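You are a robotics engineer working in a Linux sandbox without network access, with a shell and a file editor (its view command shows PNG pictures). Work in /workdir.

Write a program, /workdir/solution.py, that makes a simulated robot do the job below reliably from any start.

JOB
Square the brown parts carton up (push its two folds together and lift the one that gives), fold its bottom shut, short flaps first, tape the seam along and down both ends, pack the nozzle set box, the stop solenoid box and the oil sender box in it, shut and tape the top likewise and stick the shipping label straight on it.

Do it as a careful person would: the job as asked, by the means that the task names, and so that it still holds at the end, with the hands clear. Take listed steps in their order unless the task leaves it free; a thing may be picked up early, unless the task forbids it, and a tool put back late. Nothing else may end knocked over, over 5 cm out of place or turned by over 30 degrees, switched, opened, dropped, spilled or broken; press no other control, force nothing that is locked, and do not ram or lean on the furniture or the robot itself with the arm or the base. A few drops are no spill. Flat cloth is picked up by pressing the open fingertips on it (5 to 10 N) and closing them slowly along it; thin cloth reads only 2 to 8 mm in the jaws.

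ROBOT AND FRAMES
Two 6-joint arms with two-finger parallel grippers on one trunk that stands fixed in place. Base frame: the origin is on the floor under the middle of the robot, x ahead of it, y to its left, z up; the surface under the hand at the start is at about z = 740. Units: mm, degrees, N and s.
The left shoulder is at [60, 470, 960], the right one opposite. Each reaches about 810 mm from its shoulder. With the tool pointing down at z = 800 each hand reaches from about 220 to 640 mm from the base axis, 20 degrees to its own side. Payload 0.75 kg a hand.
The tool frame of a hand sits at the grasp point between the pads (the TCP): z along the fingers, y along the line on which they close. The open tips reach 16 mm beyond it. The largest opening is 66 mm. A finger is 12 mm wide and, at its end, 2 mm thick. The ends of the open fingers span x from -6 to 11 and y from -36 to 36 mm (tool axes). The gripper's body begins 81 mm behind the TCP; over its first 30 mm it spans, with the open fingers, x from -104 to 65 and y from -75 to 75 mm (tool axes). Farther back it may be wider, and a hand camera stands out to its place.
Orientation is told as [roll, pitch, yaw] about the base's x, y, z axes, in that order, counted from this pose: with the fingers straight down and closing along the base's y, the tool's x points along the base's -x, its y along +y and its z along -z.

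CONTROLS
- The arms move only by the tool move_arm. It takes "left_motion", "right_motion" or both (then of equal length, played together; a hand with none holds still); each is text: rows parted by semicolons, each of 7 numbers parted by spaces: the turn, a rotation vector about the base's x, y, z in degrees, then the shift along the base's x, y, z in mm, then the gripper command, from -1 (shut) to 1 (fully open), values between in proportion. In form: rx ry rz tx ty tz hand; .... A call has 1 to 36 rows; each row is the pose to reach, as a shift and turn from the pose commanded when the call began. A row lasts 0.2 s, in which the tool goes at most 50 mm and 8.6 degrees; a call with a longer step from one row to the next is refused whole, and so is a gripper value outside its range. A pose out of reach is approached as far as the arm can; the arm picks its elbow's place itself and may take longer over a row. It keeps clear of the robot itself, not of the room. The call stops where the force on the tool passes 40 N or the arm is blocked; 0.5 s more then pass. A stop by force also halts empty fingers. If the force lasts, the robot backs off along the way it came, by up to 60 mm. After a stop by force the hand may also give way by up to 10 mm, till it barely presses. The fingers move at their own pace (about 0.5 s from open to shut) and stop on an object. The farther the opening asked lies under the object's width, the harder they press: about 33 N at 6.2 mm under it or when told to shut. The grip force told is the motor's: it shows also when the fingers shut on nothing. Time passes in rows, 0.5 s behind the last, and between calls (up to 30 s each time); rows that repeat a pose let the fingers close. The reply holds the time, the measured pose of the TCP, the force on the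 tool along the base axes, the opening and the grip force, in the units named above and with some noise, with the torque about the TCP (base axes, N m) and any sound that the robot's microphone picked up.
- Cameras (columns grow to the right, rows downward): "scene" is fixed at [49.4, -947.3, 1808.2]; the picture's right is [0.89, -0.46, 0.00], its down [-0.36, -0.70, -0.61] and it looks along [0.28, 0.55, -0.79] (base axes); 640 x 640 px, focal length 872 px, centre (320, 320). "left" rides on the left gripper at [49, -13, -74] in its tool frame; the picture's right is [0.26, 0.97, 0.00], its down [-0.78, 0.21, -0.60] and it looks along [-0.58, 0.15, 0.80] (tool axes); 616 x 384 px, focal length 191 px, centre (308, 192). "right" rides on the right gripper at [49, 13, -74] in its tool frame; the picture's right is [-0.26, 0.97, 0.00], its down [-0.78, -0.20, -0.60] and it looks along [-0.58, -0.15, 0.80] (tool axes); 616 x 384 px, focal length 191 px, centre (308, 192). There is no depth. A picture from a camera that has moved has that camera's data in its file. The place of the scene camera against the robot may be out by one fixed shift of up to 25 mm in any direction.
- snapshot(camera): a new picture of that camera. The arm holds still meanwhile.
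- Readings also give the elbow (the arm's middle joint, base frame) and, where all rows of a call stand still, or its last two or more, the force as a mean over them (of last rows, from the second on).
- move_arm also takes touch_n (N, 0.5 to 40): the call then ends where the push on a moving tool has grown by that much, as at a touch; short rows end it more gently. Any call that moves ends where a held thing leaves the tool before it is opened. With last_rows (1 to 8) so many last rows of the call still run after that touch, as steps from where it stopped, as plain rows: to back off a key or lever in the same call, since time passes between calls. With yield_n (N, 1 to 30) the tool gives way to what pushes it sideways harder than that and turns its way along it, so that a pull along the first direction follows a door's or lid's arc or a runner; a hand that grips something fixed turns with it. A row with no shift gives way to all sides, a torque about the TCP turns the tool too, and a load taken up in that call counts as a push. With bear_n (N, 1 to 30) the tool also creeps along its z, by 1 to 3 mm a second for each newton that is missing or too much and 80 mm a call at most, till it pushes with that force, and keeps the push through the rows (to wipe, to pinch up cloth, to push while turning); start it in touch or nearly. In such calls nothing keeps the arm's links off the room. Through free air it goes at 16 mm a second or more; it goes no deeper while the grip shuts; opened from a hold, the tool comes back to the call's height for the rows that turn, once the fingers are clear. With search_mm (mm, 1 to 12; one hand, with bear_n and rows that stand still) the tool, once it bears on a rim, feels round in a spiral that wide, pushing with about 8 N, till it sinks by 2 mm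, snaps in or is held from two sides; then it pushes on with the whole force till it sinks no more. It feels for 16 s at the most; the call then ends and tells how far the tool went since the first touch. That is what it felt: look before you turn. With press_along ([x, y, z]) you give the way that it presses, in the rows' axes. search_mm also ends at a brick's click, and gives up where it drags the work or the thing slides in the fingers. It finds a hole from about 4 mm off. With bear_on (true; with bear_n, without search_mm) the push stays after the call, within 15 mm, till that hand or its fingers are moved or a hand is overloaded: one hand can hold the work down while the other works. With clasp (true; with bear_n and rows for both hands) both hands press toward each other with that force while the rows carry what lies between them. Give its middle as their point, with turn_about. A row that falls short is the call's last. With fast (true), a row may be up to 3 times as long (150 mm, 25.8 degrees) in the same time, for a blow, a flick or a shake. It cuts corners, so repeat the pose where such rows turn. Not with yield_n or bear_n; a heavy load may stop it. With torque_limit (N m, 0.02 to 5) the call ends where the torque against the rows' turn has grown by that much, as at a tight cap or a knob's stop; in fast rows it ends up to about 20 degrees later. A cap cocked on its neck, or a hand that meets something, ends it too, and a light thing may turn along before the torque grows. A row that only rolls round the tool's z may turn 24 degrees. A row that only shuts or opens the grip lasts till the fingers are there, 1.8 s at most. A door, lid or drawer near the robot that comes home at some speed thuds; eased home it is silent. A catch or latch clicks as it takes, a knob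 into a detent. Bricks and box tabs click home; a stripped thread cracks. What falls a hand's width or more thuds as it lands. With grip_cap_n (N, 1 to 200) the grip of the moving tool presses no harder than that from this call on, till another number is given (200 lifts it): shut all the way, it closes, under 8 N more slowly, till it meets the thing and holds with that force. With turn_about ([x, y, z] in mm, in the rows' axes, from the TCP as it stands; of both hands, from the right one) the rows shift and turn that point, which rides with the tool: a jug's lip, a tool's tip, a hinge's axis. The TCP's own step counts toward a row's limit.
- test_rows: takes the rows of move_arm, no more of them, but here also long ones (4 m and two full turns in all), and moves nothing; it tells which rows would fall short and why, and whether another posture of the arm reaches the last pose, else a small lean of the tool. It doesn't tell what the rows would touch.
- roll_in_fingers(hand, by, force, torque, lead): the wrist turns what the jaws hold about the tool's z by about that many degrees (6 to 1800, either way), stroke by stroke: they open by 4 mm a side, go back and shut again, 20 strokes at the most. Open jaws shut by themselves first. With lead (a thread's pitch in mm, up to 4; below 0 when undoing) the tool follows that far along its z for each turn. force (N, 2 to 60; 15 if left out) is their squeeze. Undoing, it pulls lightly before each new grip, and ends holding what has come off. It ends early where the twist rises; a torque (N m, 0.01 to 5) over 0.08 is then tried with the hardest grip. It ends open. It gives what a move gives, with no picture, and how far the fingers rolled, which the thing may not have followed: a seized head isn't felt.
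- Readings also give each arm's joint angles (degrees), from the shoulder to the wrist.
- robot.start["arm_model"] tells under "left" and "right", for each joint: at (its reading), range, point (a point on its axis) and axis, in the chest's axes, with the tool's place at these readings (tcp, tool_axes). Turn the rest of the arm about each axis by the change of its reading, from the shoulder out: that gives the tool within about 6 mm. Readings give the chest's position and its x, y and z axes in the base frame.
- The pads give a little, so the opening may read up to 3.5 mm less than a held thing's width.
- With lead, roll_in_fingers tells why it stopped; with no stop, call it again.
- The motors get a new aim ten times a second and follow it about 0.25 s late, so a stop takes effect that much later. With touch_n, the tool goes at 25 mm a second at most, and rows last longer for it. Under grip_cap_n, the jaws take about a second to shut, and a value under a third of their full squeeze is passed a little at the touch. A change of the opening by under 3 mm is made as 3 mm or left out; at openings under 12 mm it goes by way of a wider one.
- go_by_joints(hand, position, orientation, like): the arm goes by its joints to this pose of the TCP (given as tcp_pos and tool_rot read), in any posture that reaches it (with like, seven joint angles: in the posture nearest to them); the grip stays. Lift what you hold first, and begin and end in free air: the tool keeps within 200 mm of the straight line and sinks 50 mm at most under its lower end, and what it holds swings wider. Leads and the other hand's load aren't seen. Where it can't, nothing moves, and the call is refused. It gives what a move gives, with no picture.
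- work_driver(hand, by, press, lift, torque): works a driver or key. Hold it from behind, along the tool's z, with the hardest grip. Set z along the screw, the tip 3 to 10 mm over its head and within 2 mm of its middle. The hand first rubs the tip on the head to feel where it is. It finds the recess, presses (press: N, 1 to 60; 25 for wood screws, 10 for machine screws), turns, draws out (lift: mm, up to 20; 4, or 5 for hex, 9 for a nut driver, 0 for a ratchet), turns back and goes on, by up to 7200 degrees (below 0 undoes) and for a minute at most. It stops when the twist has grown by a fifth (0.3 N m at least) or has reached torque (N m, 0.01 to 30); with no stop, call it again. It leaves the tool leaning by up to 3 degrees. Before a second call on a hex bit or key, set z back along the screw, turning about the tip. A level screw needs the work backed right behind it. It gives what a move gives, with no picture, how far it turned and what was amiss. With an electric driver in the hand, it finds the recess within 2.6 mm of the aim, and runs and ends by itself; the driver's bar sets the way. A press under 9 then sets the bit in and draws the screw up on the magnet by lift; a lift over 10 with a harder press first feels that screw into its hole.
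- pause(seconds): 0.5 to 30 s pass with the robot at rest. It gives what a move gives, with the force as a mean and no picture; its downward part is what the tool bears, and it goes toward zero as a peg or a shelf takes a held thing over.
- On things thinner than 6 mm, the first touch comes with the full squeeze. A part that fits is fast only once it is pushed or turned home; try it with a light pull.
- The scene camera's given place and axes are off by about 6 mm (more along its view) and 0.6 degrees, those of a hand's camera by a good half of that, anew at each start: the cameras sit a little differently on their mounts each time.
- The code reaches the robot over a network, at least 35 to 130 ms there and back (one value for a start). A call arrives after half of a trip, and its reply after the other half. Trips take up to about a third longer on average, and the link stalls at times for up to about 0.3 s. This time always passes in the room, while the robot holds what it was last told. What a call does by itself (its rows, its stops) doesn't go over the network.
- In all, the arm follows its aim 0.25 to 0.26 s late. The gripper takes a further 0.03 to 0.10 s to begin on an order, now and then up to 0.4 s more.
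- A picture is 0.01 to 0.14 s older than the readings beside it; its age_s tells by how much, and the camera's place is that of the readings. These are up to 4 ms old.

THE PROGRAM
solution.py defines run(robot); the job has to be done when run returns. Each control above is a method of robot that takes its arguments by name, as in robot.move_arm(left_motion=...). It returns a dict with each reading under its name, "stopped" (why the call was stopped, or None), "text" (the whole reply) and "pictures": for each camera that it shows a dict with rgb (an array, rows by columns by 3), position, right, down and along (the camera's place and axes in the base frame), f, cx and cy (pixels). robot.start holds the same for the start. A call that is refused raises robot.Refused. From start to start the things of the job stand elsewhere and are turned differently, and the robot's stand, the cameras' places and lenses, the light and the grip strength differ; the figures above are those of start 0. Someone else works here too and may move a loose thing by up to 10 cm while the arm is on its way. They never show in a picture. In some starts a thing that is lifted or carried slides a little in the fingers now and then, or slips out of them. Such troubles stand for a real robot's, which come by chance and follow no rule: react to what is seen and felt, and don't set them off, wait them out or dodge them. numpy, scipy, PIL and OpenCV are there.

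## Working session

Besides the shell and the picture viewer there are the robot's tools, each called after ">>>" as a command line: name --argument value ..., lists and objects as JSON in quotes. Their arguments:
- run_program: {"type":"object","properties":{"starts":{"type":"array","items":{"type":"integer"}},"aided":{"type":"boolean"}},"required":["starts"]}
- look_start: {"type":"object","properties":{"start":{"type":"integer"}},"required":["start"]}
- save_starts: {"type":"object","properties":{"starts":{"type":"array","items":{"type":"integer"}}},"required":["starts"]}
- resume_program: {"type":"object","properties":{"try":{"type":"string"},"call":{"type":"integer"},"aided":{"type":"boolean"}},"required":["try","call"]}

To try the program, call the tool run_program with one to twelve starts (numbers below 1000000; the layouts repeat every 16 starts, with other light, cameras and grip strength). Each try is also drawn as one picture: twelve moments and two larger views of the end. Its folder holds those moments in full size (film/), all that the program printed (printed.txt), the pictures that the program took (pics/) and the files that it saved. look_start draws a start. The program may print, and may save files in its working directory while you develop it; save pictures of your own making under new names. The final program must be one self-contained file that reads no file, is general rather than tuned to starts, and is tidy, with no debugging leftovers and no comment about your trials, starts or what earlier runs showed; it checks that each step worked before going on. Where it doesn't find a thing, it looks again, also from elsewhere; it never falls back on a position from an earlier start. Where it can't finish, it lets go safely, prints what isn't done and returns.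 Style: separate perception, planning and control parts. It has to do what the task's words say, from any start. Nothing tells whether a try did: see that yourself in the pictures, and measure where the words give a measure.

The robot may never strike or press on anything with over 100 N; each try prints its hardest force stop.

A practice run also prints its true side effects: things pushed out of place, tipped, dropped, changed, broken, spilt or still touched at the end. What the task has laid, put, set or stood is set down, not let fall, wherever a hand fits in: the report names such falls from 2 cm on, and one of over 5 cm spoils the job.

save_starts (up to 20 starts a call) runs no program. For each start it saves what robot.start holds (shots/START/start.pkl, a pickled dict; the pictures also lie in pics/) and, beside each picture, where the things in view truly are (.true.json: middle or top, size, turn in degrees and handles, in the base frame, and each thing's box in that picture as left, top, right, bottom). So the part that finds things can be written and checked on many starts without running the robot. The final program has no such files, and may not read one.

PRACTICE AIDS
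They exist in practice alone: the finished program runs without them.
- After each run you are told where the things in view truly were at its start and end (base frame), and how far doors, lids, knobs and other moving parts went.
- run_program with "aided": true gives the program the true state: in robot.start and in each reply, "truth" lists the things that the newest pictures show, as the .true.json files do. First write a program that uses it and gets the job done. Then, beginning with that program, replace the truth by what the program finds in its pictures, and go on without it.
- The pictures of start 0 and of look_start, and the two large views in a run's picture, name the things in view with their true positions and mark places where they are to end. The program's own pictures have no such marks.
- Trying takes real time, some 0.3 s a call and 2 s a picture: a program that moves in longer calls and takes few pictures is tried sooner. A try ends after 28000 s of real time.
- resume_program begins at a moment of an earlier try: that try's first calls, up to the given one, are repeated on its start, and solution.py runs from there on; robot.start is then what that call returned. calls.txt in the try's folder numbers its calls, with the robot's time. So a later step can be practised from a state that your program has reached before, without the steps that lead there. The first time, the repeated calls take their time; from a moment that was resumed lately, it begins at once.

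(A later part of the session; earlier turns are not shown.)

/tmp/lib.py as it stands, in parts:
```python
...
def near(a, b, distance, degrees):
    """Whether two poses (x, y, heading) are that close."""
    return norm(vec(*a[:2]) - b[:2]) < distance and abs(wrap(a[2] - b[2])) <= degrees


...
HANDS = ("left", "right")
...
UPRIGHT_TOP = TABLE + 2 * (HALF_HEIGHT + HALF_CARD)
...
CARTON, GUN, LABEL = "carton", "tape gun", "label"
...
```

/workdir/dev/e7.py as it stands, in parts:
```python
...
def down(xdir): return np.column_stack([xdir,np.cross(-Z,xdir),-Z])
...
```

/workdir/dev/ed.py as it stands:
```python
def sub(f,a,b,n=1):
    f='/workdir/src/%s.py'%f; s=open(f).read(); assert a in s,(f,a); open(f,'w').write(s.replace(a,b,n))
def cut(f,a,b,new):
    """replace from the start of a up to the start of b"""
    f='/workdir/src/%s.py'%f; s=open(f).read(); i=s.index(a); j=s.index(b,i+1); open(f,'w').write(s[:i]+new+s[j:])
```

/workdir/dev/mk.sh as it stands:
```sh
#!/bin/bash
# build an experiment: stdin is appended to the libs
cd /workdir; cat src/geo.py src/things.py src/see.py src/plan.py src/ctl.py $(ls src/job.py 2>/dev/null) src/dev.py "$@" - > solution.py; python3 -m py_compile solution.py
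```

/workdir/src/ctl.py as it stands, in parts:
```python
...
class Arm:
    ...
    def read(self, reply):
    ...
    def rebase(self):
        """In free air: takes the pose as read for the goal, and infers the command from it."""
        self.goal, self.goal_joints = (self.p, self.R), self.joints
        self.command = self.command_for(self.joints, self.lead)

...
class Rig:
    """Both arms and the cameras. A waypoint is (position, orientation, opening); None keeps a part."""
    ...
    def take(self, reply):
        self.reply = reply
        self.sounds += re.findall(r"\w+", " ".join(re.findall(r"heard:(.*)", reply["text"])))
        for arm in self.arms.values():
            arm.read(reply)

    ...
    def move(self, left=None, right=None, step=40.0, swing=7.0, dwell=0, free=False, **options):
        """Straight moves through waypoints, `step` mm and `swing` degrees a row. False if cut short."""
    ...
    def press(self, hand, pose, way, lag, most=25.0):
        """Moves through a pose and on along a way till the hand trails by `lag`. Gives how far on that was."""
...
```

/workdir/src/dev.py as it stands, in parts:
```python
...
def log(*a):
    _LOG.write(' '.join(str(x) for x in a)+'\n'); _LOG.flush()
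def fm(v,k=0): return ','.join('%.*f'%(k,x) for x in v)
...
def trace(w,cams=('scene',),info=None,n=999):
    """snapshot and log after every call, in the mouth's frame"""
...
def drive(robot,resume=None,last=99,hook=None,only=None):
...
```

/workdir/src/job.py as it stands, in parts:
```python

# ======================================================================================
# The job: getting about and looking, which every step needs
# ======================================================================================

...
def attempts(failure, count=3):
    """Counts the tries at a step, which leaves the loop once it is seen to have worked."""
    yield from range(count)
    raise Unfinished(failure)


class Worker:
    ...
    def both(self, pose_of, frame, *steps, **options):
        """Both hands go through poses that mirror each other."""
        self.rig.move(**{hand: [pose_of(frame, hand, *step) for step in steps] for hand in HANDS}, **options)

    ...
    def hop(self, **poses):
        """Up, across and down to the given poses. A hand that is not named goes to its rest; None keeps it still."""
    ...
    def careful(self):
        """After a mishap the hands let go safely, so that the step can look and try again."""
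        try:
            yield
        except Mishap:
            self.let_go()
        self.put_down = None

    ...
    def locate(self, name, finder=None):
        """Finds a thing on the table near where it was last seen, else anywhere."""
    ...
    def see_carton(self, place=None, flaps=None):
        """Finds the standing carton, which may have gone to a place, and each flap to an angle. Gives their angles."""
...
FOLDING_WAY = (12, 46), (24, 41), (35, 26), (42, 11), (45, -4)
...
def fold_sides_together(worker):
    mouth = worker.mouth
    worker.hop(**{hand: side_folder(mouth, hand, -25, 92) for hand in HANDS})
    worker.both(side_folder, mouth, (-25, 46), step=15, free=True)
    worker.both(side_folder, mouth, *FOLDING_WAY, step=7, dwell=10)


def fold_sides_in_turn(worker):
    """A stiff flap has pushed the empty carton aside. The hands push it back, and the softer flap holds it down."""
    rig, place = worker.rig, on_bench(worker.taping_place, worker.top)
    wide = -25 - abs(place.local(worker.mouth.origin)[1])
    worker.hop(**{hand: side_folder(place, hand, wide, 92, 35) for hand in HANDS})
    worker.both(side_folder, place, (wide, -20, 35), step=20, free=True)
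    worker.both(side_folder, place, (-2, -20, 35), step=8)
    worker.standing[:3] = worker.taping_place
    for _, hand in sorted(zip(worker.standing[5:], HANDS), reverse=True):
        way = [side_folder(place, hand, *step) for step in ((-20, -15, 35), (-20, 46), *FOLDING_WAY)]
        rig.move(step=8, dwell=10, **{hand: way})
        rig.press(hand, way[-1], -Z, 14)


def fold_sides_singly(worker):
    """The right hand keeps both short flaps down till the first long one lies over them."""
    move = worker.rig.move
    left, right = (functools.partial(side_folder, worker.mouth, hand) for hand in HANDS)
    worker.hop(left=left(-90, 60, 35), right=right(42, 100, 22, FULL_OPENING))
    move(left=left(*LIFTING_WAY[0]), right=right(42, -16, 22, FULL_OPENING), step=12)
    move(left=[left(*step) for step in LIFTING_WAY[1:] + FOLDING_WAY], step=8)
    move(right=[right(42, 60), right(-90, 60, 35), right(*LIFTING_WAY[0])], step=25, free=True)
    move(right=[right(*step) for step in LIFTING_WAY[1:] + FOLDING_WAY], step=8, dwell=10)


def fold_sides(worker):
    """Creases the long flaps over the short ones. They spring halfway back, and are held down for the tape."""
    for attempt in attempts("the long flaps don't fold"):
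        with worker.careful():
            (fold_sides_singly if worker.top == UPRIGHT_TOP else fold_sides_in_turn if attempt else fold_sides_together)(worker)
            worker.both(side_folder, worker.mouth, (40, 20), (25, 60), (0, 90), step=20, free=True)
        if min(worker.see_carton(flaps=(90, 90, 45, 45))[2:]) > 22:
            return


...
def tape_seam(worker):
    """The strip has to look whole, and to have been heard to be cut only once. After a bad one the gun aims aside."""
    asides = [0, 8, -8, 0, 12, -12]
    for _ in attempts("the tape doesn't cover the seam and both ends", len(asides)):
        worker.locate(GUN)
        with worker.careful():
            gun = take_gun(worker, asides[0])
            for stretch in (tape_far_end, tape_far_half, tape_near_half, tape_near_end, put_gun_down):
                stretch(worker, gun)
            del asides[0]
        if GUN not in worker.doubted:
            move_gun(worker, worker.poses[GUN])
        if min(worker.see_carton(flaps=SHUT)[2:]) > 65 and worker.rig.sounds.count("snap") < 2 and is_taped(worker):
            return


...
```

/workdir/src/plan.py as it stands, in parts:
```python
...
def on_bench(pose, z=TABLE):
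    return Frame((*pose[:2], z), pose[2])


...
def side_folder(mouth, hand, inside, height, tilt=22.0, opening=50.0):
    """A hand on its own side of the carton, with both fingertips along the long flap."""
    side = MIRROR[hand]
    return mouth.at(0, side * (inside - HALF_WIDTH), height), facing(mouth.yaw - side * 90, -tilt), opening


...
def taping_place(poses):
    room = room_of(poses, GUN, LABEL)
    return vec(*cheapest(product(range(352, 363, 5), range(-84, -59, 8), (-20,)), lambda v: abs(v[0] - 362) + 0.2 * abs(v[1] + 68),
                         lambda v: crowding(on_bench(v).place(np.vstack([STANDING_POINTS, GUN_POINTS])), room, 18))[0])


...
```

>>> resume_program --try "151_start59" --call 182 --aided true

```text
start 59: the program ran to its end; ended at 530 s after 154 calls; force stops 0; side effects: none; picture: runs/153_start59/film.png
truly, at the start (base frame, mm): brown parts carton middle [395.0, -170.0, 742.0], turned -96.0 degrees; nozzle set box middle [367.0, 68.0, 756.0], turned 111.0 degrees; brown parts carton inside top [350.0, -166.0, 813.0], turned -96.0 degrees; stop solenoid box middle [570.0, -69.0, 762.0], turned -95.0 degrees; oil sender box middle [401.0, 187.0, 760.0], turned -180.0 degrees; shipping label middle [493.0, 115.0, 815.0], turned -82.0 degrees; brown parts carton back top flap middle [466.0, -319.0, 751.0], turned to 0.0 degrees (shut 90.0, open 0.0); brown parts carton back wall middle [380.0, -309.0, 751.0], turned to 178.0 degrees (shut 90.0, open 0.0); brown parts carton right top flap middle [459.0, -348.0, 744.0], turned to -0.0 degrees (shut 90.0, open 0.0); brown parts carton right wall middle [377.0, -340.0, 744.0], turned to 2.0 degrees (shut 90.0, open 0.0); label feeder middle [526.0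, 120.0, 777.0], turned -82.0 degrees; brown parts carton back bottom flap middle [294.0, -300.0, 751.0], turned to 0.0 degrees (shut 90.0, open 0.0); brown parts carton front top flap middle [481.0, -180.0, 742.0], turned to 0.0 degrees (shut 90.0, open 0.0); brown parts carton right bottom flap middle [295.0, -331.0, 744.0], turned to -0.0 degrees (shut 90.0, open 0.0); brown parts carton left top flap middle [480.0, -149.0, 748.0], turned to 0.0 degrees (shut 90.0, open 0.0); brown parts carton left wall middle [398.0, -140.0, 748.0], turned to 2.0 degrees (shut 90.0, open 0.0)
truly, at the end (base frame, mm): brown parts carton middle [388.0, 17.0, 861.0], turned 162.0 degrees; nozzle set box middle [311.0, 237.0, 756.0], turned 89.0 degrees; brown parts carton inside top [366.0, -51.0, 906.0], turned 162.0 degrees; stop solenoid box middle [487.0, 267.0, 762.0], turned -90.0 degrees; oil sender box middle [401.0, 187.0, 760.0], turned -180.0 degrees; shipping label middle [493.0, 115.0, 815.0], turned -82.0 degrees; brown parts carton left bottom flap middle [427.0, -71.0, 905.0], turned to 95.4 degrees (shut 90.0, open 0.0); brown parts carton left wall middle [461.0, -83.0, 861.0], turned to 88.7 degrees (shut 90.0, open 0.0); brown parts carton back bottom flap middle [351.0, -85.0, 912.0], turned to 90.4 degrees (shut 90.0, open 0.0); brown parts carton back wall middle [340.0, -119.0, 861.0], turned to 91.3 degrees (shut 90.0, open 0.0); brown parts carton front bottom flap middle [377.0, -17.0, 912.0], turned to 90.6 degrees (shut 90.0, open 0.0); brown parts carton left top flap middle [461.0, -83.0, 779.0], turned to 0.2 degrees (shut 90.0, open 0.0); brown parts carton right bottom flap middle [301.0, -31.0, 905.0], turned to 95.1 degrees (shut 90.0, open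 0.0); brown parts carton back top flap middle [340.0, -118.0, 775.0], turned to 0.6 degrees (shut 90.0, open 0.0); brown parts carton right wall middle [267.0, -19.0, 861.0], turned to 88.7 degrees (shut 90.0, open 0.0); brown parts carton front top flap middle [388.0, 16.0, 775.0], turned to 1.4 degrees (shut 90.0, open 0.0)
truly, parts that move: brown parts carton back top flap turns from 90 (shut) to 0 (open) degrees: 0 at the start, -3.6 to 1.9 on the way, 0.6 at the end; brown parts carton back wall turns from 90 (shut) to 0 (open) degrees: 178 at the start, 90.1 to 178 on the way, 91.3 at the end; brown parts carton right top flap turns from 90 (shut) to 0 (open) degrees: -0 at the start, -0 to -0 on the way, 0 at the end; brown parts carton right wall turns from 90 (shut) to 0 (open) degrees: 2 at the start, 2 to 89.9 on the way, 88.7 at the end; brown parts carton back bottom flap turns from 90 (shut) to 0 (open) degrees: 0 at the start, -1.4 to 90.7 on the way, 90.4 at the end; brown parts carton front top flap turns from 90 (shut) to 0 (open) degrees: 0 at the start, -2.6 to 7.6 on the way, 1.4 at the end; brown parts carton right bottom flap turns from 90 (shut) to 0 (open) degrees: -0 at the start, -0 to 100.4 on the way, 95.1 at the end; brown parts carton left top flap turns from 90 (shut) to 0 (open) degrees: 0 at the start, 0 to 0.2 on the way, 0.2 at the end
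```

```bash
cd /workdir && cat runs/153_start59/log.txt | grep -v SND | cut -c1-200
```

```text
== ck4 @172 t=279.8 f
#176 sees_standing 341,-122,-22,98,105,-0,20 true 340,-120,-23 b30 f1 l95 r95 w87
#177 _travel l p-6,210,115 e-0,-2,-2 F-8,1,-3 w50 r p3,-96,116 e-1,0,-1 F3,5,2 w50 true 340,-120,-23 b30 f1 l95 r95 w87
#179 fold_sid l p-6,213,90 e-1,0,-2 F3,-2,2 w50 r p5,-97,94 e-0,-0,2 F-0,1,2 w50 true 340,-120,-23 b30 f1 l95 r95 w87
#181 fold_sid l p-6,213,-17 e-0,-0,3 F2,-1,3 w50 r p6,-99,-20 e2,-2,0 F1,1,2 w50 true 340,-120,-23 b30 f1 l95 r95 w87
#183 fold_sid l p4,144,-24 e6,13,-4 F-7,13,0 w50 r p4,-18,-25 e2,-2,-5 F-2,-16,-0 w50 true 362,-64,-22 b30 f1 l95 r95 w87
#185 fold_sid r p2,-24,0 e2,3,4 F1,-5,14 w50 true 360,-72,-22 b90 f1 l95 r95 w87
#187 fold_sid r p2,-19,0 e2,8,18 F0,-8,25 w50 true 362,-68,-22 b90 f1 l95 r96 w87
#188 press r lag14 depth14 F25
#189 fold_sid l p9,34,2 e9,7,6 F3,5,14 w50 true 362,-66,-22 b91 f90 l95 r97 w87
#191 fold_sid l p9,33,2 e9,6,20 F2,9,23 w50 true 362,-68,-22 b91 f90 l95 r100 w87
#192 press l lag14 depth14 F23
#198 sees_standing 357,-73,-20,105,88,53,54 true 357,-71,-20 b53 f51 l95 r95 w89
== ck5 @198 t=322.9 tape_seam
#202 locate tape 409,-615,-1 err 0,-3,-1
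#206 glance tape right 410,-614,-1 err 1,-2,-1
#226 find_held_gun -0,2,2,0,-2,-1 
#230 press l lag14 depth14 F15
#237 press l lag14 depth14 F16
#244 press r lag10 depth14 F7
  STOP#253 None ["right hand out of reach, approached as far as the arm can: row 3 (row 3: the arm can't take that pose from this posture; short by 10.0 mm and 4.0 degrees)"]
  STOP#256 stopped in row 6 (right hand): the held thing left the tool; the comma []
  MISHAP#256 the right hand doesn't hold what it should < carry_gun:1985 check_grip:1786
  MISHAP#256 the right hand doesn't hold what it should < put_gun_down:2384 check_grip:1786
  IKWARN#268 right [ -62.   38.   44.   29.  127. -129.] 24
  STOP#269 None ['right hand out of reach, approached as far as the arm can: row 8 (row 8: joint 5 at its end (1 is at the shoulder); short by 7.0 mm and 6.0 degrees)']
  IKWARN#270 right [ -60.   43.   37.   29.  132. -132.] 15
  STOP#271 None ['right hand out of reach, approached as far as the arm can: row 1 (row 1: joint 5 at its end (1 is at the shoulder); short by 9.0 mm and 6.0 degrees)']
#294 locate tape 429,-248,151,1 err -0,-4,1
  IKWARN#294 right [  13.   41.   37.   26.  125. -127.] 15
#298 glance tape right 428,-250,151 err -1,-6,1
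#317 locate tape 417,-615,-1,1 err 1,-2,-1
#321 sees_standing 364,-52,-19,105,121,119,119 true 364,-51,-19 b90 f91 l95 r95 w89
#326 is_taped True 
== ck6 @326 t=529.2 END
```

```bash
cd /workdir && python3 - <<'EOF'
exec(open('/workdir/dev/ed.py').read())
sub('job','''        way = [side_folder(place, hand, *step) for step in ((-20, -15, 35), (-20, 46), *FOLDING_WAY)]
        rig.move(step=8, dwell=10, **{hand: way})
        rig.press(hand, way[-1], -Z, 14)
''','''        folder = functools.partial(side_folder, place, hand)
        rig.move(step=8, dwell=10, **{hand: [folder(*step) for step in ((-20, -15, 35), (-20, 46), *FOLDING_WAY)]})
        rig.press(hand, folder(FOLDING_WAY[-1][0], 0), -Z, 10)
''')
EOF
dev/mk.sh <<'EOF'
def run(robot):
    def f(w):
        send=Rig.send
        trace(w)
        w.standing[5:]=5,0
        fold_sides_in_turn(w)
        Rig.send=send
        w.both(side_folder, w.mouth, (40, 20), (25, 60), (0, 90), step=20, free=True)
        w.see_carton(flaps=(90,90,45,45))
    drive(robot,resume=('151_start59',4),only=[f])
EOF
```

```text
(no output)
```

>>> resume_program --try "151_start59" --call 172 --aided true

```text
start 59: the program ran to its end; ended at 294 s after 22 calls; force stops 0; side effects: none; picture: runs/154_start59/film.png
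truly, at the start (base frame, mm): brown parts carton middle [395.0, -170.0, 742.0], turned -96.0 degrees; nozzle set box middle [367.0, 68.0, 756.0], turned 111.0 degrees; brown parts carton inside top [350.0, -166.0, 813.0], turned -96.0 degrees; stop solenoid box middle [570.0, -69.0, 762.0], turned -95.0 degrees; oil sender box middle [401.0, 187.0, 760.0], turned -180.0 degrees; shipping label middle [493.0, 115.0, 815.0], turned -82.0 degrees; brown parts carton back top flap middle [466.0, -319.0, 751.0], turned to 0.0 degrees (shut 90.0, open 0.0); brown parts carton back wall middle [380.0, -309.0, 751.0], turned to 178.0 degrees (shut 90.0, open 0.0); brown parts carton right top flap middle [459.0, -348.0, 744.0], turned to -0.0 degrees (shut 90.0, open 0.0); brown parts carton right wall middle [377.0, -340.0, 744.0], turned to 2.0 degrees (shut 90.0, open 0.0); label feeder middle [526.0, 120.0, 777.0], turned -82.0 degrees; brown parts carton back bottom flap middle [294.0, -300.0, 751.0], turned to 0.0 degrees (shut 90.0, open 0.0); brown parts carton front top flap middle [481.0, -180.0, 742.0], turned to 0.0 degrees (shut 90.0, open 0.0); brown parts carton right bottom flap middle [295.0, -331.0, 744.0], turned to -0.0 degrees (shut 90.0, open 0.0); brown parts carton left top flap middle [480.0, -149.0, 748.0], turned to 0.0 degrees (shut 90.0, open 0.0); brown parts carton left wall middle [398.0, -140.0, 748.0], turned to 2.0 degrees (shut 90.0, open 0.0)
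truly, at the end (base frame, mm): brown parts carton middle [372.0, -33.0, 861.0], turned 164.0 degrees; nozzle set box middle [311.0, 237.0, 756.0], turned 89.0 degrees; stop solenoid box middle [487.0, 267.0, 762.0], turned -90.0 degrees; oil sender box middle [401.0, 187.0, 760.0], turned -180.0 degrees; shipping label middle [493.0, 115.0, 815.0], turned -82.0 degrees; brown parts carton back bottom flap middle [347.0, -147.0, 935.0], turned to 50.3 degrees (shut 90.0, open 0.0); brown parts carton left bottom flap middle [419.0, -123.0, 905.0], turned to 95.0 degrees (shut 90.0, open 0.0); brown parts carton front bottom flap middle [366.0, -55.0, 940.0], turned to 38.5 degrees (shut 90.0, open 0.0); brown parts carton back wall middle [339.0, -173.0, 861.0], turned to 87.6 degrees (shut 90.0, open 0.0); brown parts carton left wall middle [454.0, -131.0, 861.0], turned to 92.4 degrees (shut 90.0, open 0.0); brown parts carton right bottom flap middle [292.0, -84.0, 905.0], turned to 95.1 degrees (shut 90.0, open 0.0); brown parts carton right wall middle [258.0, -76.0, 861.0], turned to 92.4 degrees (shut 90.0, open 0.0); brown parts carton left top flap middle [453.0, -130.0, 779.0], turned to 1.4 degrees (shut 90.0, open 0.0); brown parts carton back top flap middle [340.0, -169.0, 775.0], turned to 6.2 degrees (shut 90.0, open 0.0); brown parts carton front top flap middle [372.0, -33.0, 775.0], turned to -0.9 degrees (shut 90.0, open 0.0); brown parts carton right top flap middle [257.0, -75.0, 779.0], turned to -1.3 degrees (shut 90.0, open 0.0)
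truly, parts that move: brown parts carton back top flap turns from 90 (shut) to 0 (open) degrees: 0 at the start, -0.1 to 13.7 on the way, 6.2 at the end; brown parts carton back wall turns from 90 (shut) to 0 (open) degrees: 178 at the start, 87.4 to 178 on the way, 87.6 at the end; brown parts carton right top flap turns from 90 (shut) to 0 (open) degrees: -0 at the start, -2 to -0 on the way, -1.3 at the end; brown parts carton right wall turns from 90 (shut) to 0 (open) degrees: 2 at the start, 2 to 92.6 on the way, 92.4 at the end; brown parts carton back bottom flap turns from 90 (shut) to 0 (open) degrees: 0 at the start, -1.4 to 90.5 on the way, 50.3 at the end; brown parts carton front top flap turns from 90 (shut) to 0 (open) degrees: 0 at the start, -12.9 to 0.4 on the way, -0.9 at the end; brown parts carton right bottom flap turns from 90 (shut) to 0 (open) degrees: -0 at the start, -0 to 95.4 on the way, 95.1 at the end; brown parts carton left top flap turns from 90 (shut) to 0 (open) degrees: 0 at the start, 0 to 2.7 on the way, 1.4 at the end
```

```bash
cd /workdir && cat runs/154_start59/log.txt | grep -v SND | cut -c1-200
```

```text
== ck4 @172 t=254.3 f
#173 _travel l p-2,97,116 e-1,0,-0 F-6,2,-1 w50 r p2,-98,117 e1,-1,0 F4,5,1 w50 true 362,-66,-21 b-1 f-1 l95 r95 w90
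#175 fold_sid l p-1,98,90 e0,1,-2 F9,-4,1 w50 r p1,-97,94 e-0,0,2 F0,0,2 w50 true 362,-66,-21 b-1 f-1 l95 r95 w90
#177 fold_sid l p0,97,-18 e1,1,2 F1,-1,2 w50 r p-0,-95,-23 e-1,2,-3 F1,0,2 w50 true 362,-66,-21 b-1 f-1 l95 r95 w90
#179 fold_sid l p3,83,-25 e4,10,-5 F-7,11,-0 w50 r p4,-79,-22 e3,-5,-2 F-2,-14,-1 w50 true 360,-66,-22 b-1 f-1 l95 r95 w87
#181 fold_sid l p27,62,29 e27,35,33 F-1,24,27 w50 true 380,-68,-22 b1 f56 l95 r95 w87
#183 fold_sid l p27,65,6 e27,38,16 F7,22,23 w50 true 378,-74,-22 b1 f70 l95 r95 w87
#184 press l lag10 depth10 F23
#185 fold_sid r p1,-29,-0 e1,-2,4 F0,-2,5 w50 true 360,-98,-17 b90 f68 l95 r95 w93
#187 fold_sid r p2,-28,-1 e2,-1,9 F-0,-7,18 w50 true 360,-98,-17 b90 f69 l95 r95 w93
#188 press r lag10 depth10 F18
#194 sees_standing 357,-101,-14,106,72,42,66 true 356,-103,-13 b50 f38 l95 r95 w92
== ck5 @194 t=293.6 END
```

```bash
cd /workdir && python3 - <<'EOF'
exec(open('/workdir/dev/ed.py').read())
cut('job','def fold_sides_in_turn(worker):','def fold_sides_singly(worker):','''def fold_sides_in_turn(worker):
    """For a flap so stiff that the empty carton has slid instead: the other one goes first, and holds the carton down."""
    hold_at_place(worker)
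    for _, hand in sorted(zip(worker.standing[5:], HANDS), reverse=True):
        folder = functools.partial(side_folder, worker.mouth, hand)
        worker.rig.move(step=8, dwell=10, **{hand: [folder(*step) for step in ((-20, -10, 35), (-20, 46), *FOLDING_WAY)]})
        worker.rig.press(hand, folder(FOLDING_WAY[-1][0], 0), -Z, 10)


''')
sub('job','''    for attempt in attempts("the long flaps don't fold"):
        with worker.careful():
            (fold_sides_singly if worker.top == UPRIGHT_TOP else fold_sides_in_turn if attempt else fold_sides_together)(worker)
''','''    for attempt in attempts("the long flaps don't fold", 4):
        with worker.careful():
            if worker.top == UPRIGHT_TOP:
                fold_sides_singly(worker)
            elif attempt and max(worker.standing[5:]) > 12:
                fold_sides_in_turn(worker)
            else:
                fold_sides_together(worker)
''')
sub('job','''# ======================================================================================
# The job: folding the flaps
''','''def hold_at_place(worker):
    """Takes the carton's sides between both hands and slides it to the taping place."""
    mouth, place = worker.mouth, on_bench(worker.taping_place, worker.top)
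    worker.hop(**{hand: side_folder(mouth, hand, -25, 92, 35) for hand in HANDS})
    worker.both(side_folder, mouth, (-25, -15, 35), step=20, free=True)
    worker.both(side_folder, mouth, (-2, -15, 35), step=8)
    worker.both(side_folder, place, (-2, -15, 35), step=8, swing=2, dwell=2)
    worker.standing[:3] = worker.taping_place


def restore_place(worker):
    """Brings back a carton that has strayed from the taping place."""
    if not near(worker.standing, worker.taping_place, 25, 9):
        with worker.careful():
            hold_at_place(worker)
            worker.both(side_folder, worker.mouth, (-25, -10, 35), (-25, 92, 35), step=20, free=True)
        worker.see_carton()


# ======================================================================================
# The job: folding the flaps
''')
sub('job','''len(asides)):
        worker.locate(GUN)
''','''len(asides)):
        restore_place(worker)
        worker.locate(GUN)
''')
EOF
grep -n "def near" -A4 src/*.py
dev/mk.sh <<'EOF'
def run(robot):
    def away(w):
        home=w.taping_place.copy()
        for d in ((-35,-40,8),(0,0,0),(15,45,-8),(0,0,0)):
            w.taping_place=home+d; log('goal',fm(w.taping_place)); restore_place(w)
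    def f(w):
        w.rig.take(robot.start)
        for a in w.rig.arms.values(): a.rebase()
        w.see_carton(flaps=(90,90,45,45))
        fold_sides_in_turn(w)
        w.both(side_folder, w.mouth, (40, 20), (25, 60), (0, 90), step=20, free=True)
        w.see_carton(flaps=(90,90,45,45))
    if robot.start['t']<400: drive(robot,resume=('151_start59',4),only=[f,away])
    else: drive(robot,resume=('144_start57',14),only=[away])
EOF
```

```text
src/geo.py:49:def near(a, b, distance, degrees):
src/geo.py-50-    """Whether two poses (x, y, heading) are that close."""
src/geo.py-51-    return norm(vec(*a[:2]) - b[:2]) < distance and abs(wrap(a[2] - b[2])) <= degrees
src/geo.py-52-
src/geo.py-53-
--
src/geo.py:137:def nearest_joints(hand, p, R, near):
src/geo.py-138-    options = [near + wrap(inverse_kinematics(hand, p, R, flipped) - near) for flipped in (False, True)]
src/geo.py-139-    return min(options, key=lambda q: np.abs(q - near).sum())
src/geo.py-140-
src/geo.py-141-
```

>>> resume_program --try "151_start59" --call 182 --aided true

```text
start 59: the program ran to its end; ended at 416 s after 63 calls; force stops 0; side effects: none; picture: runs/155_start59/film.png
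truly, at the start (base frame, mm): brown parts carton middle [395.0, -170.0, 742.0], turned -96.0 degrees; nozzle set box middle [367.0, 68.0, 756.0], turned 111.0 degrees; brown parts carton inside top [350.0, -166.0, 813.0], turned -96.0 degrees; stop solenoid box middle [570.0, -69.0, 762.0], turned -95.0 degrees; oil sender box middle [401.0, 187.0, 760.0], turned -180.0 degrees; shipping label middle [493.0, 115.0, 815.0], turned -82.0 degrees; brown parts carton back top flap middle [466.0, -319.0, 751.0], turned to 0.0 degrees (shut 90.0, open 0.0); brown parts carton back wall middle [380.0, -309.0, 751.0], turned to 178.0 degrees (shut 90.0, open 0.0); brown parts carton right top flap middle [459.0, -348.0, 744.0], turned to -0.0 degrees (shut 90.0, open 0.0); brown parts carton right wall middle [377.0, -340.0, 744.0], turned to 2.0 degrees (shut 90.0, open 0.0); label feeder middle [526.0, 120.0, 777.0], turned -82.0 degrees; brown parts carton back bottom flap middle [294.0, -300.0, 751.0], turned to 0.0 degrees (shut 90.0, open 0.0); brown parts carton front top flap middle [481.0, -180.0, 742.0], turned to 0.0 degrees (shut 90.0, open 0.0); brown parts carton right bottom flap middle [295.0, -331.0, 744.0], turned to -0.0 degrees (shut 90.0, open 0.0); brown parts carton left top flap middle [480.0, -149.0, 748.0], turned to 0.0 degrees (shut 90.0, open 0.0); brown parts carton left wall middle [398.0, -140.0, 748.0], turned to 2.0 degrees (shut 90.0, open 0.0)
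truly, at the end (base frame, mm): brown parts carton middle [368.0, 7.0, 861.0], turned 160.0 degrees; nozzle set box middle [311.0, 237.0, 756.0], turned 89.0 degrees; stop solenoid box middle [487.0, 267.0, 762.0], turned -90.0 degrees; oil sender box middle [401.0, 187.0, 760.0], turned -180.0 degrees; shipping label middle [493.0, 115.0, 815.0], turned -82.0 degrees; brown parts carton front bottom flap middle [359.0, -19.0, 935.0], turned to 50.0 degrees (shut 90.0, open 0.0); brown parts carton right bottom flap middle [278.0, -39.0, 905.0], turned to 95.0 degrees (shut 90.0, open 0.0); brown parts carton back bottom flap middle [323.0, -99.0, 934.0], turned to 52.9 degrees (shut 90.0, open 0.0); brown parts carton left bottom flap middle [404.0, -80.0, 905.0], turned to 94.9 degrees (shut 90.0, open 0.0); brown parts carton right wall middle [245.0, -25.0, 861.0], turned to 87.2 degrees (shut 90.0, open 0.0); brown parts carton left wall middle [437.0, -94.0, 861.0], turned to 87.2 degrees (shut 90.0, open 0.0); brown parts carton back wall middle [314.0, -126.0, 861.0], turned to 92.8 degrees (shut 90.0, open 0.0); brown parts carton right top flap middle [245.0, -25.0, 779.0], turned to 0.0 degrees (shut 90.0, open 0.0); brown parts carton front top flap middle [368.0, 6.0, 775.0], turned to 0.9 degrees (shut 90.0, open 0.0); brown parts carton left top flap middle [437.0, -94.0, 779.0], turned to 0.2 degrees (shut 90.0, open 0.0); brown parts carton back top flap middle [314.0, -126.0, 775.0], turned to 0.6 degrees (shut 90.0, open 0.0)
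truly, parts that move: brown parts carton back top flap turns from 90 (shut) to 0 (open) degrees: 0 at the start, -1.3 to 1.1 on the way, 0.6 at the end; brown parts carton back wall turns from 90 (shut) to 0 (open) degrees: 178 at the start, 91 to 178 on the way, 92.8 at the end; brown parts carton right top flap turns from 90 (shut) to 0 (open) degrees: -0 at the start, -0 to -0 on the way, 0 at the end; brown parts carton right wall turns from 90 (shut) to 0 (open) degrees: 2 at the start, 2 to 89 on the way, 87.2 at the end; brown parts carton back bottom flap turns from 90 (shut) to 0 (open) degrees: 0 at the start, 0 to 90.5 on the way, 52.9 at the end; brown parts carton front top flap turns from 90 (shut) to 0 (open) degrees: 0 at the start, -1.4 to 6.1 on the way, 0.9 at the end; brown parts carton right bottom flap turns from 90 (shut) to 0 (open) degrees: -0 at the start, -0 to 95.3 on the way, 95 at the end; brown parts carton left top flap turns from 90 (shut) to 0 (open) degrees: 0 at the start, 0 to 0.2 on the way, 0.2 at the end
```

>>> resume_program --try "144_start57" --call 377 --aided true

```text
start 57: the program ran to its end; ended at 760 s after 44 calls; force stops 0; side effects: none; picture: runs/156_start57/film.png
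truly, at the start (base frame, mm): brown parts carton middle [313.0, -139.0, 742.0], turned -71.0 degrees; nozzle set box middle [322.0, 168.0, 756.0], turned -15.0 degrees; brown parts carton inside top [271.0, -153.0, 813.0], turned -71.0 degrees; stop solenoid box middle [381.0, 261.0, 762.0], turned -81.0 degrees; oil sender box middle [416.0, 75.0, 760.0], turned -97.0 degrees; shipping label middle [530.0, 179.0, 815.0], turned -70.0 degrees; brown parts carton left wall middle [303.0, -111.0, 748.0], turned to 2.0 degrees (shut 90.0, open 0.0); brown parts carton left top flap middle [381.0, -84.0, 748.0], turned to 0.0 degrees (shut 90.0, open 0.0); brown parts carton front top flap middle [395.0, -111.0, 742.0], turned to 0.0 degrees (shut 90.0, open 0.0); brown parts carton left bottom flap middle [225.0, -137.0, 748.0], turned to 0.0 degrees (shut 90.0, open 0.0); brown parts carton front bottom flap middle [232.0, -167.0, 742.0], turned to 0.0 degrees (shut 90.0, open 0.0); brown parts carton back wall middle [359.0, -271.0, 751.0], turned to 178.0 degrees (shut 90.0, open 0.0); brown parts carton back top flap middle [440.0, -243.0, 751.0], turned to 0.0 degrees (shut 90.0, open 0.0); brown parts carton back bottom flap middle [277.0, -299.0, 751.0], turned to 0.0 degrees (shut 90.0, open 0.0); brown parts carton right wall middle [368.0, -300.0, 744.0], turned to 2.0 degrees (shut 90.0, open 0.0); label feeder middle [561.0, 190.0, 777.0], turned -70.0 degrees
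truly, at the end (base frame, mm): brown parts carton middle [375.0, 7.0, 792.0], turned -20.0 degrees; shipping label middle [530.0, 179.0, 815.0], turned -70.0 degrees; brown parts carton front top flap middle [366.0, -16.0, 869.0], turned to 44.2 degrees (shut 90.0, open 0.0); brown parts carton back top flap middle [338.0, -109.0, 871.0], turned to 38.4 degrees (shut 90.0, open 0.0); brown parts carton left top flap middle [291.0, -37.0, 840.0], turned to 88.3 degrees (shut 90.0, open 0.0); brown parts carton right top flap middle [414.0, -86.0, 840.0], turned to 88.1 degrees (shut 90.0, open 0.0); brown parts carton left wall middle [257.0, -26.0, 792.0], turned to 87.7 degrees (shut 90.0, open 0.0); brown parts carton right wall middle [448.0, -97.0, 792.0], turned to 87.7 degrees (shut 90.0, open 0.0); brown parts carton back wall middle [330.0, -130.0, 792.0], turned to 92.3 degrees (shut 90.0, open 0.0); blue tape gun middle [484.0, -491.0, 769.0], turned -16.0 degrees; label feeder middle [561.0, 190.0, 777.0], turned -70.0 degrees; leaflet middle [774.0, -114.0, 873.0], turned -89.0 degrees
truly, parts that move: brown parts carton left wall turns from 90 (shut) to 0 (open) degrees: 2 at the start, 2 to 87.7 on the way, 87.7 at the end; brown parts carton left top flap turns from 90 (shut) to 0 (open) degrees: 0 at the start, 0 to 88.3 on the way, 88.3 at the end; brown parts carton front top flap turns from 90 (shut) to 0 (open) degrees: 0 at the start, 0 to 44.5 on the way, 44.2 at the end; brown parts carton left bottom flap turns from 90 (shut) to 0 (open) degrees: 0 at the start, 0 to 0 on the way, 0 at the end; brown parts carton front bottom flap turns from 90 (shut) to 0 (open) degrees: 0 at the start, 0 to 0 on the way, 0 at the end; brown parts carton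 back wall turns from 90 (shut) to 0 (open) degrees: 178 at the start, 92.3 to 178 on the way, 92.3 at the end; brown parts carton back top flap turns from 90 (shut) to 0 (open) degrees: 0 at the start, 0 to 38.7 on the way, 38.4 at the end; brown parts carton back bottom flap turns from 90 (shut) to 0 (open) degrees: 0 at the start, 0 to 0 on the way, 0 at the end
```

```bash
cd /workdir && cat runs/155_start59/log.txt runs/156_start57/log.txt | grep -v SND | cut -c1-200
```

```text
== ck4 @172 t=279.8 f
#176 sees_standing 341,-122,-22,98,105,-1,22 true 340,-120,-23 b30 f1 l95 r95 w87
#183 press r lag10 depth10 F18
#185 press l lag10 depth10 F18
#191 sees_standing 360,-73,-21,90,104,52,54 true 360,-71,-21 b53 f50 l95 r95 w89
== ck5 @191 t=321.7 away
goal 327,-108,-12
#202 sees_standing 341,-110,-13,86,90,51,53 true 342,-108,-15 b53 f50 l95 r95 w87
goal 362,-68,-20
#213 sees_standing 350,-61,-21,101,90,52,51 true 350,-60,-22 b53 f50 l95 r95 w87
goal 377,-23,-28
#224 sees_standing 366,-15,-29,105,90,52,50 true 366,-14,-30 b53 f50 l95 r95 w87
goal 362,-68,-20
#235 sees_standing 341,-61,-21,105,87,52,53 true 341,-60,-22 b53 f50 l95 r95 w87
== ck6 @235 t=415.8 END
== ck14 @377 t=667.2 away
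goal 327,-108,-12
#388 sees_standing 351,-112,-12,70,70,47,41 true 348,-110,-10 b38 f44 l88 r88 w88
goal 362,-68,-20
#399 sees_standing 359,-65,-20,103,85,46,41 true 358,-64,-18 b38 f44 l88 r88 w88
goal 377,-23,-28
#410 sees_standing 375,-20,-28,120,77,46,41 true 374,-18,-26 b38 f44 l88 r88 w88
goal 362,-68,-20
#421 sees_standing 354,-63,-20,120,76,46,41 true 352,-62,-18 b38 f44 l88 r88 w88
== ck15 @421 t=759.3 END
```

```bash
cd /workdir && cat src/{geo,things,see,plan,ctl,job}.py > solution.py && python3 -m pyflakes solution.py 2>&1 | head; python3 -c "import ast;ast.parse(open('solution.py').read())"; wc solution.py; awk 'length>130' solution.py | wc -l; head -30 solution.py
```

```text
python3.13: No module named pyflakes
  2601  14374 122993 solution.py
3
import collections
import contextlib
import functools
import itertools
import math
import re

import cv2
import numpy as np
from scipy.optimize import least_squares
from scipy.spatial.transform import Rotation

# ======================================================================================
# Geometry
# ======================================================================================

X, Y, Z = np.eye(3)
TOOL_DOWN = np.diag([-1.0, 1.0, -1.0])


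def vec(*values):
    return np.array(values, float)


def norm(v):
    return float(np.linalg.norm(v))


def unit(v):
    return np.asarray(v, float) / norm(v)
```

>>> run_program --starts '[1003,1012]'

```text
start 1003: the program ran to its end; ended at 928 s after 558 calls; force stops 0; side effects: none; picture: runs/157_start1003/film.png
truly, at the start (base frame, mm): brown parts carton middle [395.0, -170.0, 742.0], turned -96.0 degrees; nozzle set box middle [367.0, 68.0, 756.0], turned 111.0 degrees; brown parts carton inside top [350.0, -166.0, 813.0], turned -96.0 degrees; stop solenoid box middle [570.0, -69.0, 762.0], turned -95.0 degrees; oil sender box middle [401.0, 187.0, 760.0], turned -180.0 degrees; shipping label middle [493.0, 115.0, 815.0], turned -82.0 degrees; brown parts carton left wall middle [398.0, -140.0, 748.0], turned to 2.0 degrees (shut 90.0, open 0.0); brown parts carton left bottom flap middle [316.0, -132.0, 748.0], turned to 0.0 degrees (shut 90.0, open 0.0); brown parts carton front bottom flap middle [309.0, -161.0, 742.0], turned to 0.0 degrees (shut 90.0, open 0.0); brown parts carton back wall middle [380.0, -309.0, 751.0], turned to 178.0 degrees (shut 90.0, open 0.0); brown parts carton left top flap middle [480.0, -149.0, 748.0], turned to 0.0 degrees (shut 90.0, open 0.0); brown parts carton front top flap middle [481.0, -180.0, 742.0], turned to 0.0 degrees (shut 90.0, open 0.0); brown parts carton back bottom flap middle [294.0, -300.0, 751.0], turned to 0.0 degrees (shut 90.0, open 0.0); brown parts carton back top flap middle [466.0, -319.0, 751.0], turned to 0.0 degrees (shut 90.0, open 0.0); label feeder middle [526.0, 120.0, 777.0], turned -82.0 degrees
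truly, at the end (base frame, mm): brown parts carton middle [384.0, -3.0, 792.0], turned -20.0 degrees; shipping label middle [373.0, -40.0, 845.0], turned -109.0 degrees; brown parts carton back top flap middle [351.0, -105.0, 843.0], turned to 89.9 degrees (shut 90.0, open 0.0); brown parts carton back wall middle [339.0, -139.0, 792.0], turned to 91.3 degrees (shut 90.0, open 0.0); blue tape gun middle [425.0, -614.0, 769.0], turned -1.0 degrees; brown parts carton left top flap middle [299.0, -48.0, 839.0], turned to 90.0 degrees (shut 90.0, open 0.0); label feeder middle [526.0, 120.0, 777.0], turned -82.0 degrees; brown parts carton right wall middle [457.0, -105.0, 792.0], turned to 88.7 degrees (shut 90.0, open 0.0); brown parts carton front top flap middle [372.0, -36.0, 843.0], turned to 90.3 degrees (shut 90.0, open 0.0); brown parts carton left wall middle [266.0, -37.0, 792.0], turned to 88.7 degrees (shut 90.0, open 0.0)
truly, parts that move: brown parts carton left wall turns from 90 (shut) to 0 (open) degrees: 2 at the start, 2 to 135 on the way, 88.7 at the end; brown parts carton left bottom flap turns from 90 (shut) to 0 (open) degrees: 0 at the start, 0 to 172 on the way, 89.9 at the end; brown parts carton front bottom flap turns from 90 (shut) to 0 (open) degrees: 0 at the start, -1.5 to 90.8 on the way, 90.1 at the end; brown parts carton back wall turns from 90 (shut) to 0 (open) degrees: 178 at the start, 45 to 178 on the way, 91.3 at the end; brown parts carton left top flap turns from 90 (shut) to 0 (open) degrees: 0 at the start, 0 to 131.6 on the way, 90 at the end; brown parts carton front top flap turns from 90 (shut) to 0 (open) degrees: 0 at the start, -111.7 to 90.8 on the way, 90.3 at the end; brown parts carton back bottom flap turns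 from 90 (shut) to 0 (open) degrees: 0 at the start, -1.5 to 90.8 on the way, 90.1 at the end; brown parts carton back top flap turns from 90 (shut) to 0 (open) degrees: 0 at the start, -116.5 to 90.3 on the way, 89.9 at the end
The carton is packed, taped and labelled.

start 1012: the program ran to its end; ended at 1038 s after 653 calls; force stops 1, the hardest at 40 N; side effects: none; picture: runs/157_start1012/film.png
truly, at the start (base frame, mm): brown parts carton middle [409.0, -169.0, 742.0], turned 12.0 degrees; nozzle set box middle [404.0, 92.0, 756.0], turned 170.0 degrees; brown parts carton inside top [418.0, -213.0, 813.0], turned 12.0 degrees; stop solenoid box middle [458.0, 175.0, 762.0], turned 10.0 degrees; oil sender box middle [361.0, 333.0, 760.0], turned -40.0 degrees; shipping label middle [583.0, 225.0, 815.0], turned -80.0 degrees; brown parts carton left wall middle [380.0, -175.0, 748.0], turned to 2.0 degrees (shut 90.0, open 0.0); brown parts carton left bottom flap middle [397.0, -256.0, 748.0], turned to 0.0 degrees (shut 90.0, open 0.0); brown parts carton front bottom flap middle [427.0, -253.0, 742.0], turned to 0.0 degrees (shut 90.0, open 0.0); brown parts carton left top flap middle [363.0, -94.0, 748.0], turned to 0.0 degrees (shut 90.0, open 0.0); brown parts carton front top flap middle [392.0, -84.0, 742.0], turned to 0.0 degrees (shut 90.0, open 0.0); label feeder middle [615.0, 231.0, 777.0], turned -80.0 degrees; brown parts carton back wall middle [546.0, -140.0, 751.0], turned to 178.0 degrees (shut 90.0, open 0.0); brown parts carton back bottom flap middle [564.0, -225.0, 751.0], turned to 0.0 degrees (shut 90.0, open 0.0); brown parts carton back top flap middle [528.0, -56.0, 751.0], turned to 0.0 degrees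 (shut 90.0, open 0.0); blue tape gun middle [498.0, -456.0, 769.0], turned -12.0 degrees
truly, at the end (base frame, mm): brown parts carton middle [396.0, 3.0, 792.0], turned -23.0 degrees; shipping label middle [384.0, -31.0, 845.0], turned -112.0 degrees; blue tape gun middle [506.0, -458.0, 769.0], turned -13.0 degrees; brown parts carton back top flap middle [360.0, -99.0, 843.0], turned to 90.0 degrees (shut 90.0, open 0.0); brown parts carton back wall middle [346.0, -132.0, 792.0], turned to 92.7 degrees (shut 90.0, open 0.0); brown parts carton right top flap middle [431.0, -91.0, 839.0], turned to 90.0 degrees (shut 90.0, open 0.0); brown parts carton right wall middle [465.0, -104.0, 792.0], turned to 87.3 degrees (shut 90.0, open 0.0); brown parts carton left top flap middle [310.0, -37.0, 839.0], turned to 90.0 degrees (shut 90.0, open 0.0); brown parts carton front top flap middle [382.0, -30.0, 843.0], turned to 90.4 degrees (shut 90.0, open 0.0); label feeder middle [615.0, 231.0, 777.0], turned -80.0 degrees; brown parts carton left wall middle [277.0, -25.0, 792.0], turned to 87.3 degrees (shut 90.0, open 0.0)
truly, parts that move: brown parts carton left wall turns from 90 (shut) to 0 (open) degrees: 2 at the start, 2 to 135 on the way, 87.3 at the end; brown parts carton left bottom flap turns from 90 (shut) to 0 (open) degrees: 0 at the start, 0 to 172 on the way, 89.7 at the end; brown parts carton front bottom flap turns from 90 (shut) to 0 (open) degrees: 0 at the start, -0.6 to 90.5 on the way, 90.1 at the end; brown parts carton left top flap turns from 90 (shut) to 0 (open) degrees: 0 at the start, 0 to 131.2 on the way, 90 at the end; brown parts carton front top flap turns from 90 (shut) to 0 (open) degrees: 0 at the start, -111.9 to 90.7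 on the way, 90.4 at the end; brown parts carton back wall turns from 90 (shut) to 0 (open) degrees: 178 at the start, 45 to 178 on the way, 92.7 at the end; brown parts carton back bottom flap turns from 90 (shut) to 0 (open) degrees: 0 at the start, -0.4 to 90.5 on the way, 90 at the end; brown parts carton back top flap turns from 90 (shut) to 0 (open) degrees: 0 at the start, -122.1 to 90.3 on the way, 90 at the end
The carton is packed, taped and labelled.
```

```bash
cd /workdir; cat runs/157_start*/printed.txt
```

```text
The carton is packed, taped and labelled.
The carton is packed, taped and labelled.
```

View /workdir/runs/157_start1012/film.png

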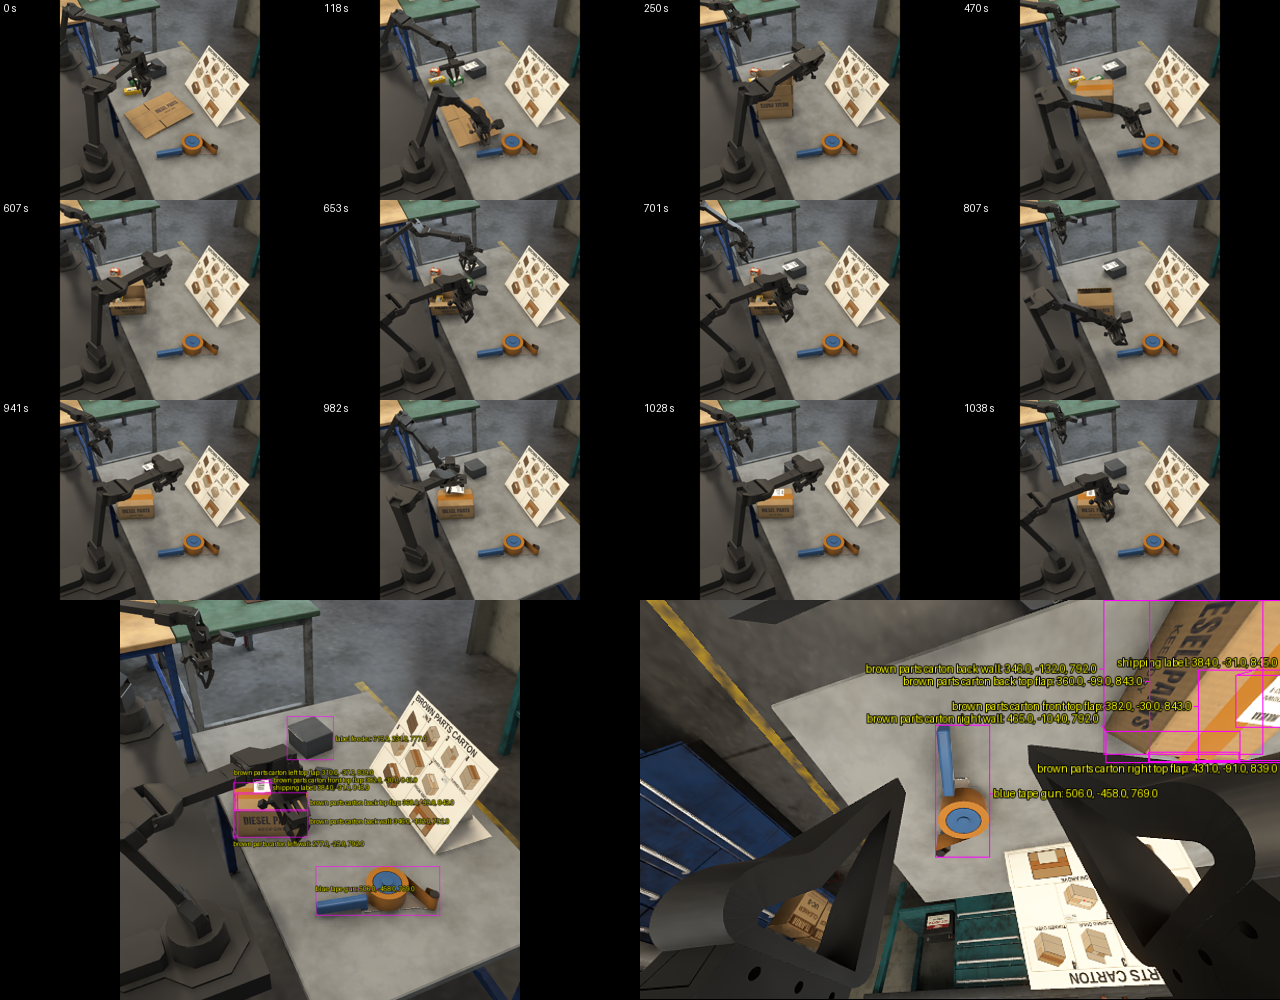

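```bash
cd /workdir && cp solution.py dev/final_157.py; cat dev/tapepics.py | head -40; awk '{print $4}' runs/157_start1012/calls.txt | sort | uniq -c; grep -v "move_arm$\|snapshot$" runs/157_start1012/calls.txt | head -5 | cut -c1-200
```

```text
"""python3 dev/tapepics.py RUN_startN [ckrun] : near and far ends at each is_taped"""
exec(open('/workdir/dev/vis.py').read())
import re
ims=[]
for run in sys.argv[1:]:
    S=load(run); po=None
    for l in open(f'/workdir/runs/{run}/log.txt'):
        m=re.match(r'== ck(\d+)',l)
        if m: k=int(m[1])
        m=re.match(r'#(\d+) sees_standing (\S+)',l)
        if m and m[2]!='NOT': po=vec(*map(float,m[2].split(',')))[:3]; a=int(m[1])
        m=re.match(r'#(\d+) is_taped (\w+)',l)
        if not m: continue
        w=ck(run,k); mo=on_bench(po,w.top); sh=[s for s in S if a<s.n<=int(m[1]) and s.camera!='scene']
        for cam,x in (('left',-100),('right',100)):
            s=[s for s in sh if s.camera==cam][-1]; c=w.eyes.picture(s).project(mo.at(x,0,-20)[None])[0].astype(int)
            im=np.pad(s.data['rgb'][:,:,::-1],((100,100),(100,100),(0,0)))[c[1]+45:c[1]+155,c[0]+40:c[0]+160]
            im=cv2.resize(np.clip(im*1.3,0,255).astype(np.uint8),None,fx=1.7,fy=1.7,interpolation=cv2.INTER_CUBIC)
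            ims.append(cv2.putText(im,run.split('start')[1]+' '+m[2][0],(2,14),0,0.5,(255,0,0),2))
tile(ims,min(8,len(ims)))
    463 move_arm
    190 snapshot
```

```bash
cd /workdir && ls runs/157_start1012/film | tail -5; ls runs/157_start1012/pics | tail -24 | grep png | tr '\n' ' '; ls dev/*.png leaflet* 2>/dev/null | head -20; python3 - <<'EOF'
import cv2,glob,numpy as np
f=sorted(glob.glob('runs/157_start1012/pics/*scene.png'))
a=cv2.imread(f[0])[130:420,380:620]
a=cv2.resize(a,None,fx=3,fy=3,interpolation=cv2.INTER_CUBIC)
L=sorted(glob.glob('runs/157_start1012/pics/*left.png'))[-2]; R=sorted(glob.glob('runs/157_start1012/pics/*right.png'))[-2]
b=np.vstack([cv2.imread(L),cv2.imread(R)]); b=cv2.resize(b,(int(b.shape[1]*870/b.shape[0]),870))
cv2.imwrite('dev/check_leaflet.png',np.hstack([a,b]))
EOF
```

```text
07_807s.png
08_941s.png
09_982s.png
10_1028s.png
11_1038s.png
641_scene.png 647_right.png 648_scene.png 676_left.png 677_right.png 678_scene.png 680_left.png 681_right.png 682_scene.png 684_left.png 685_right.png 686_scene.png 
```

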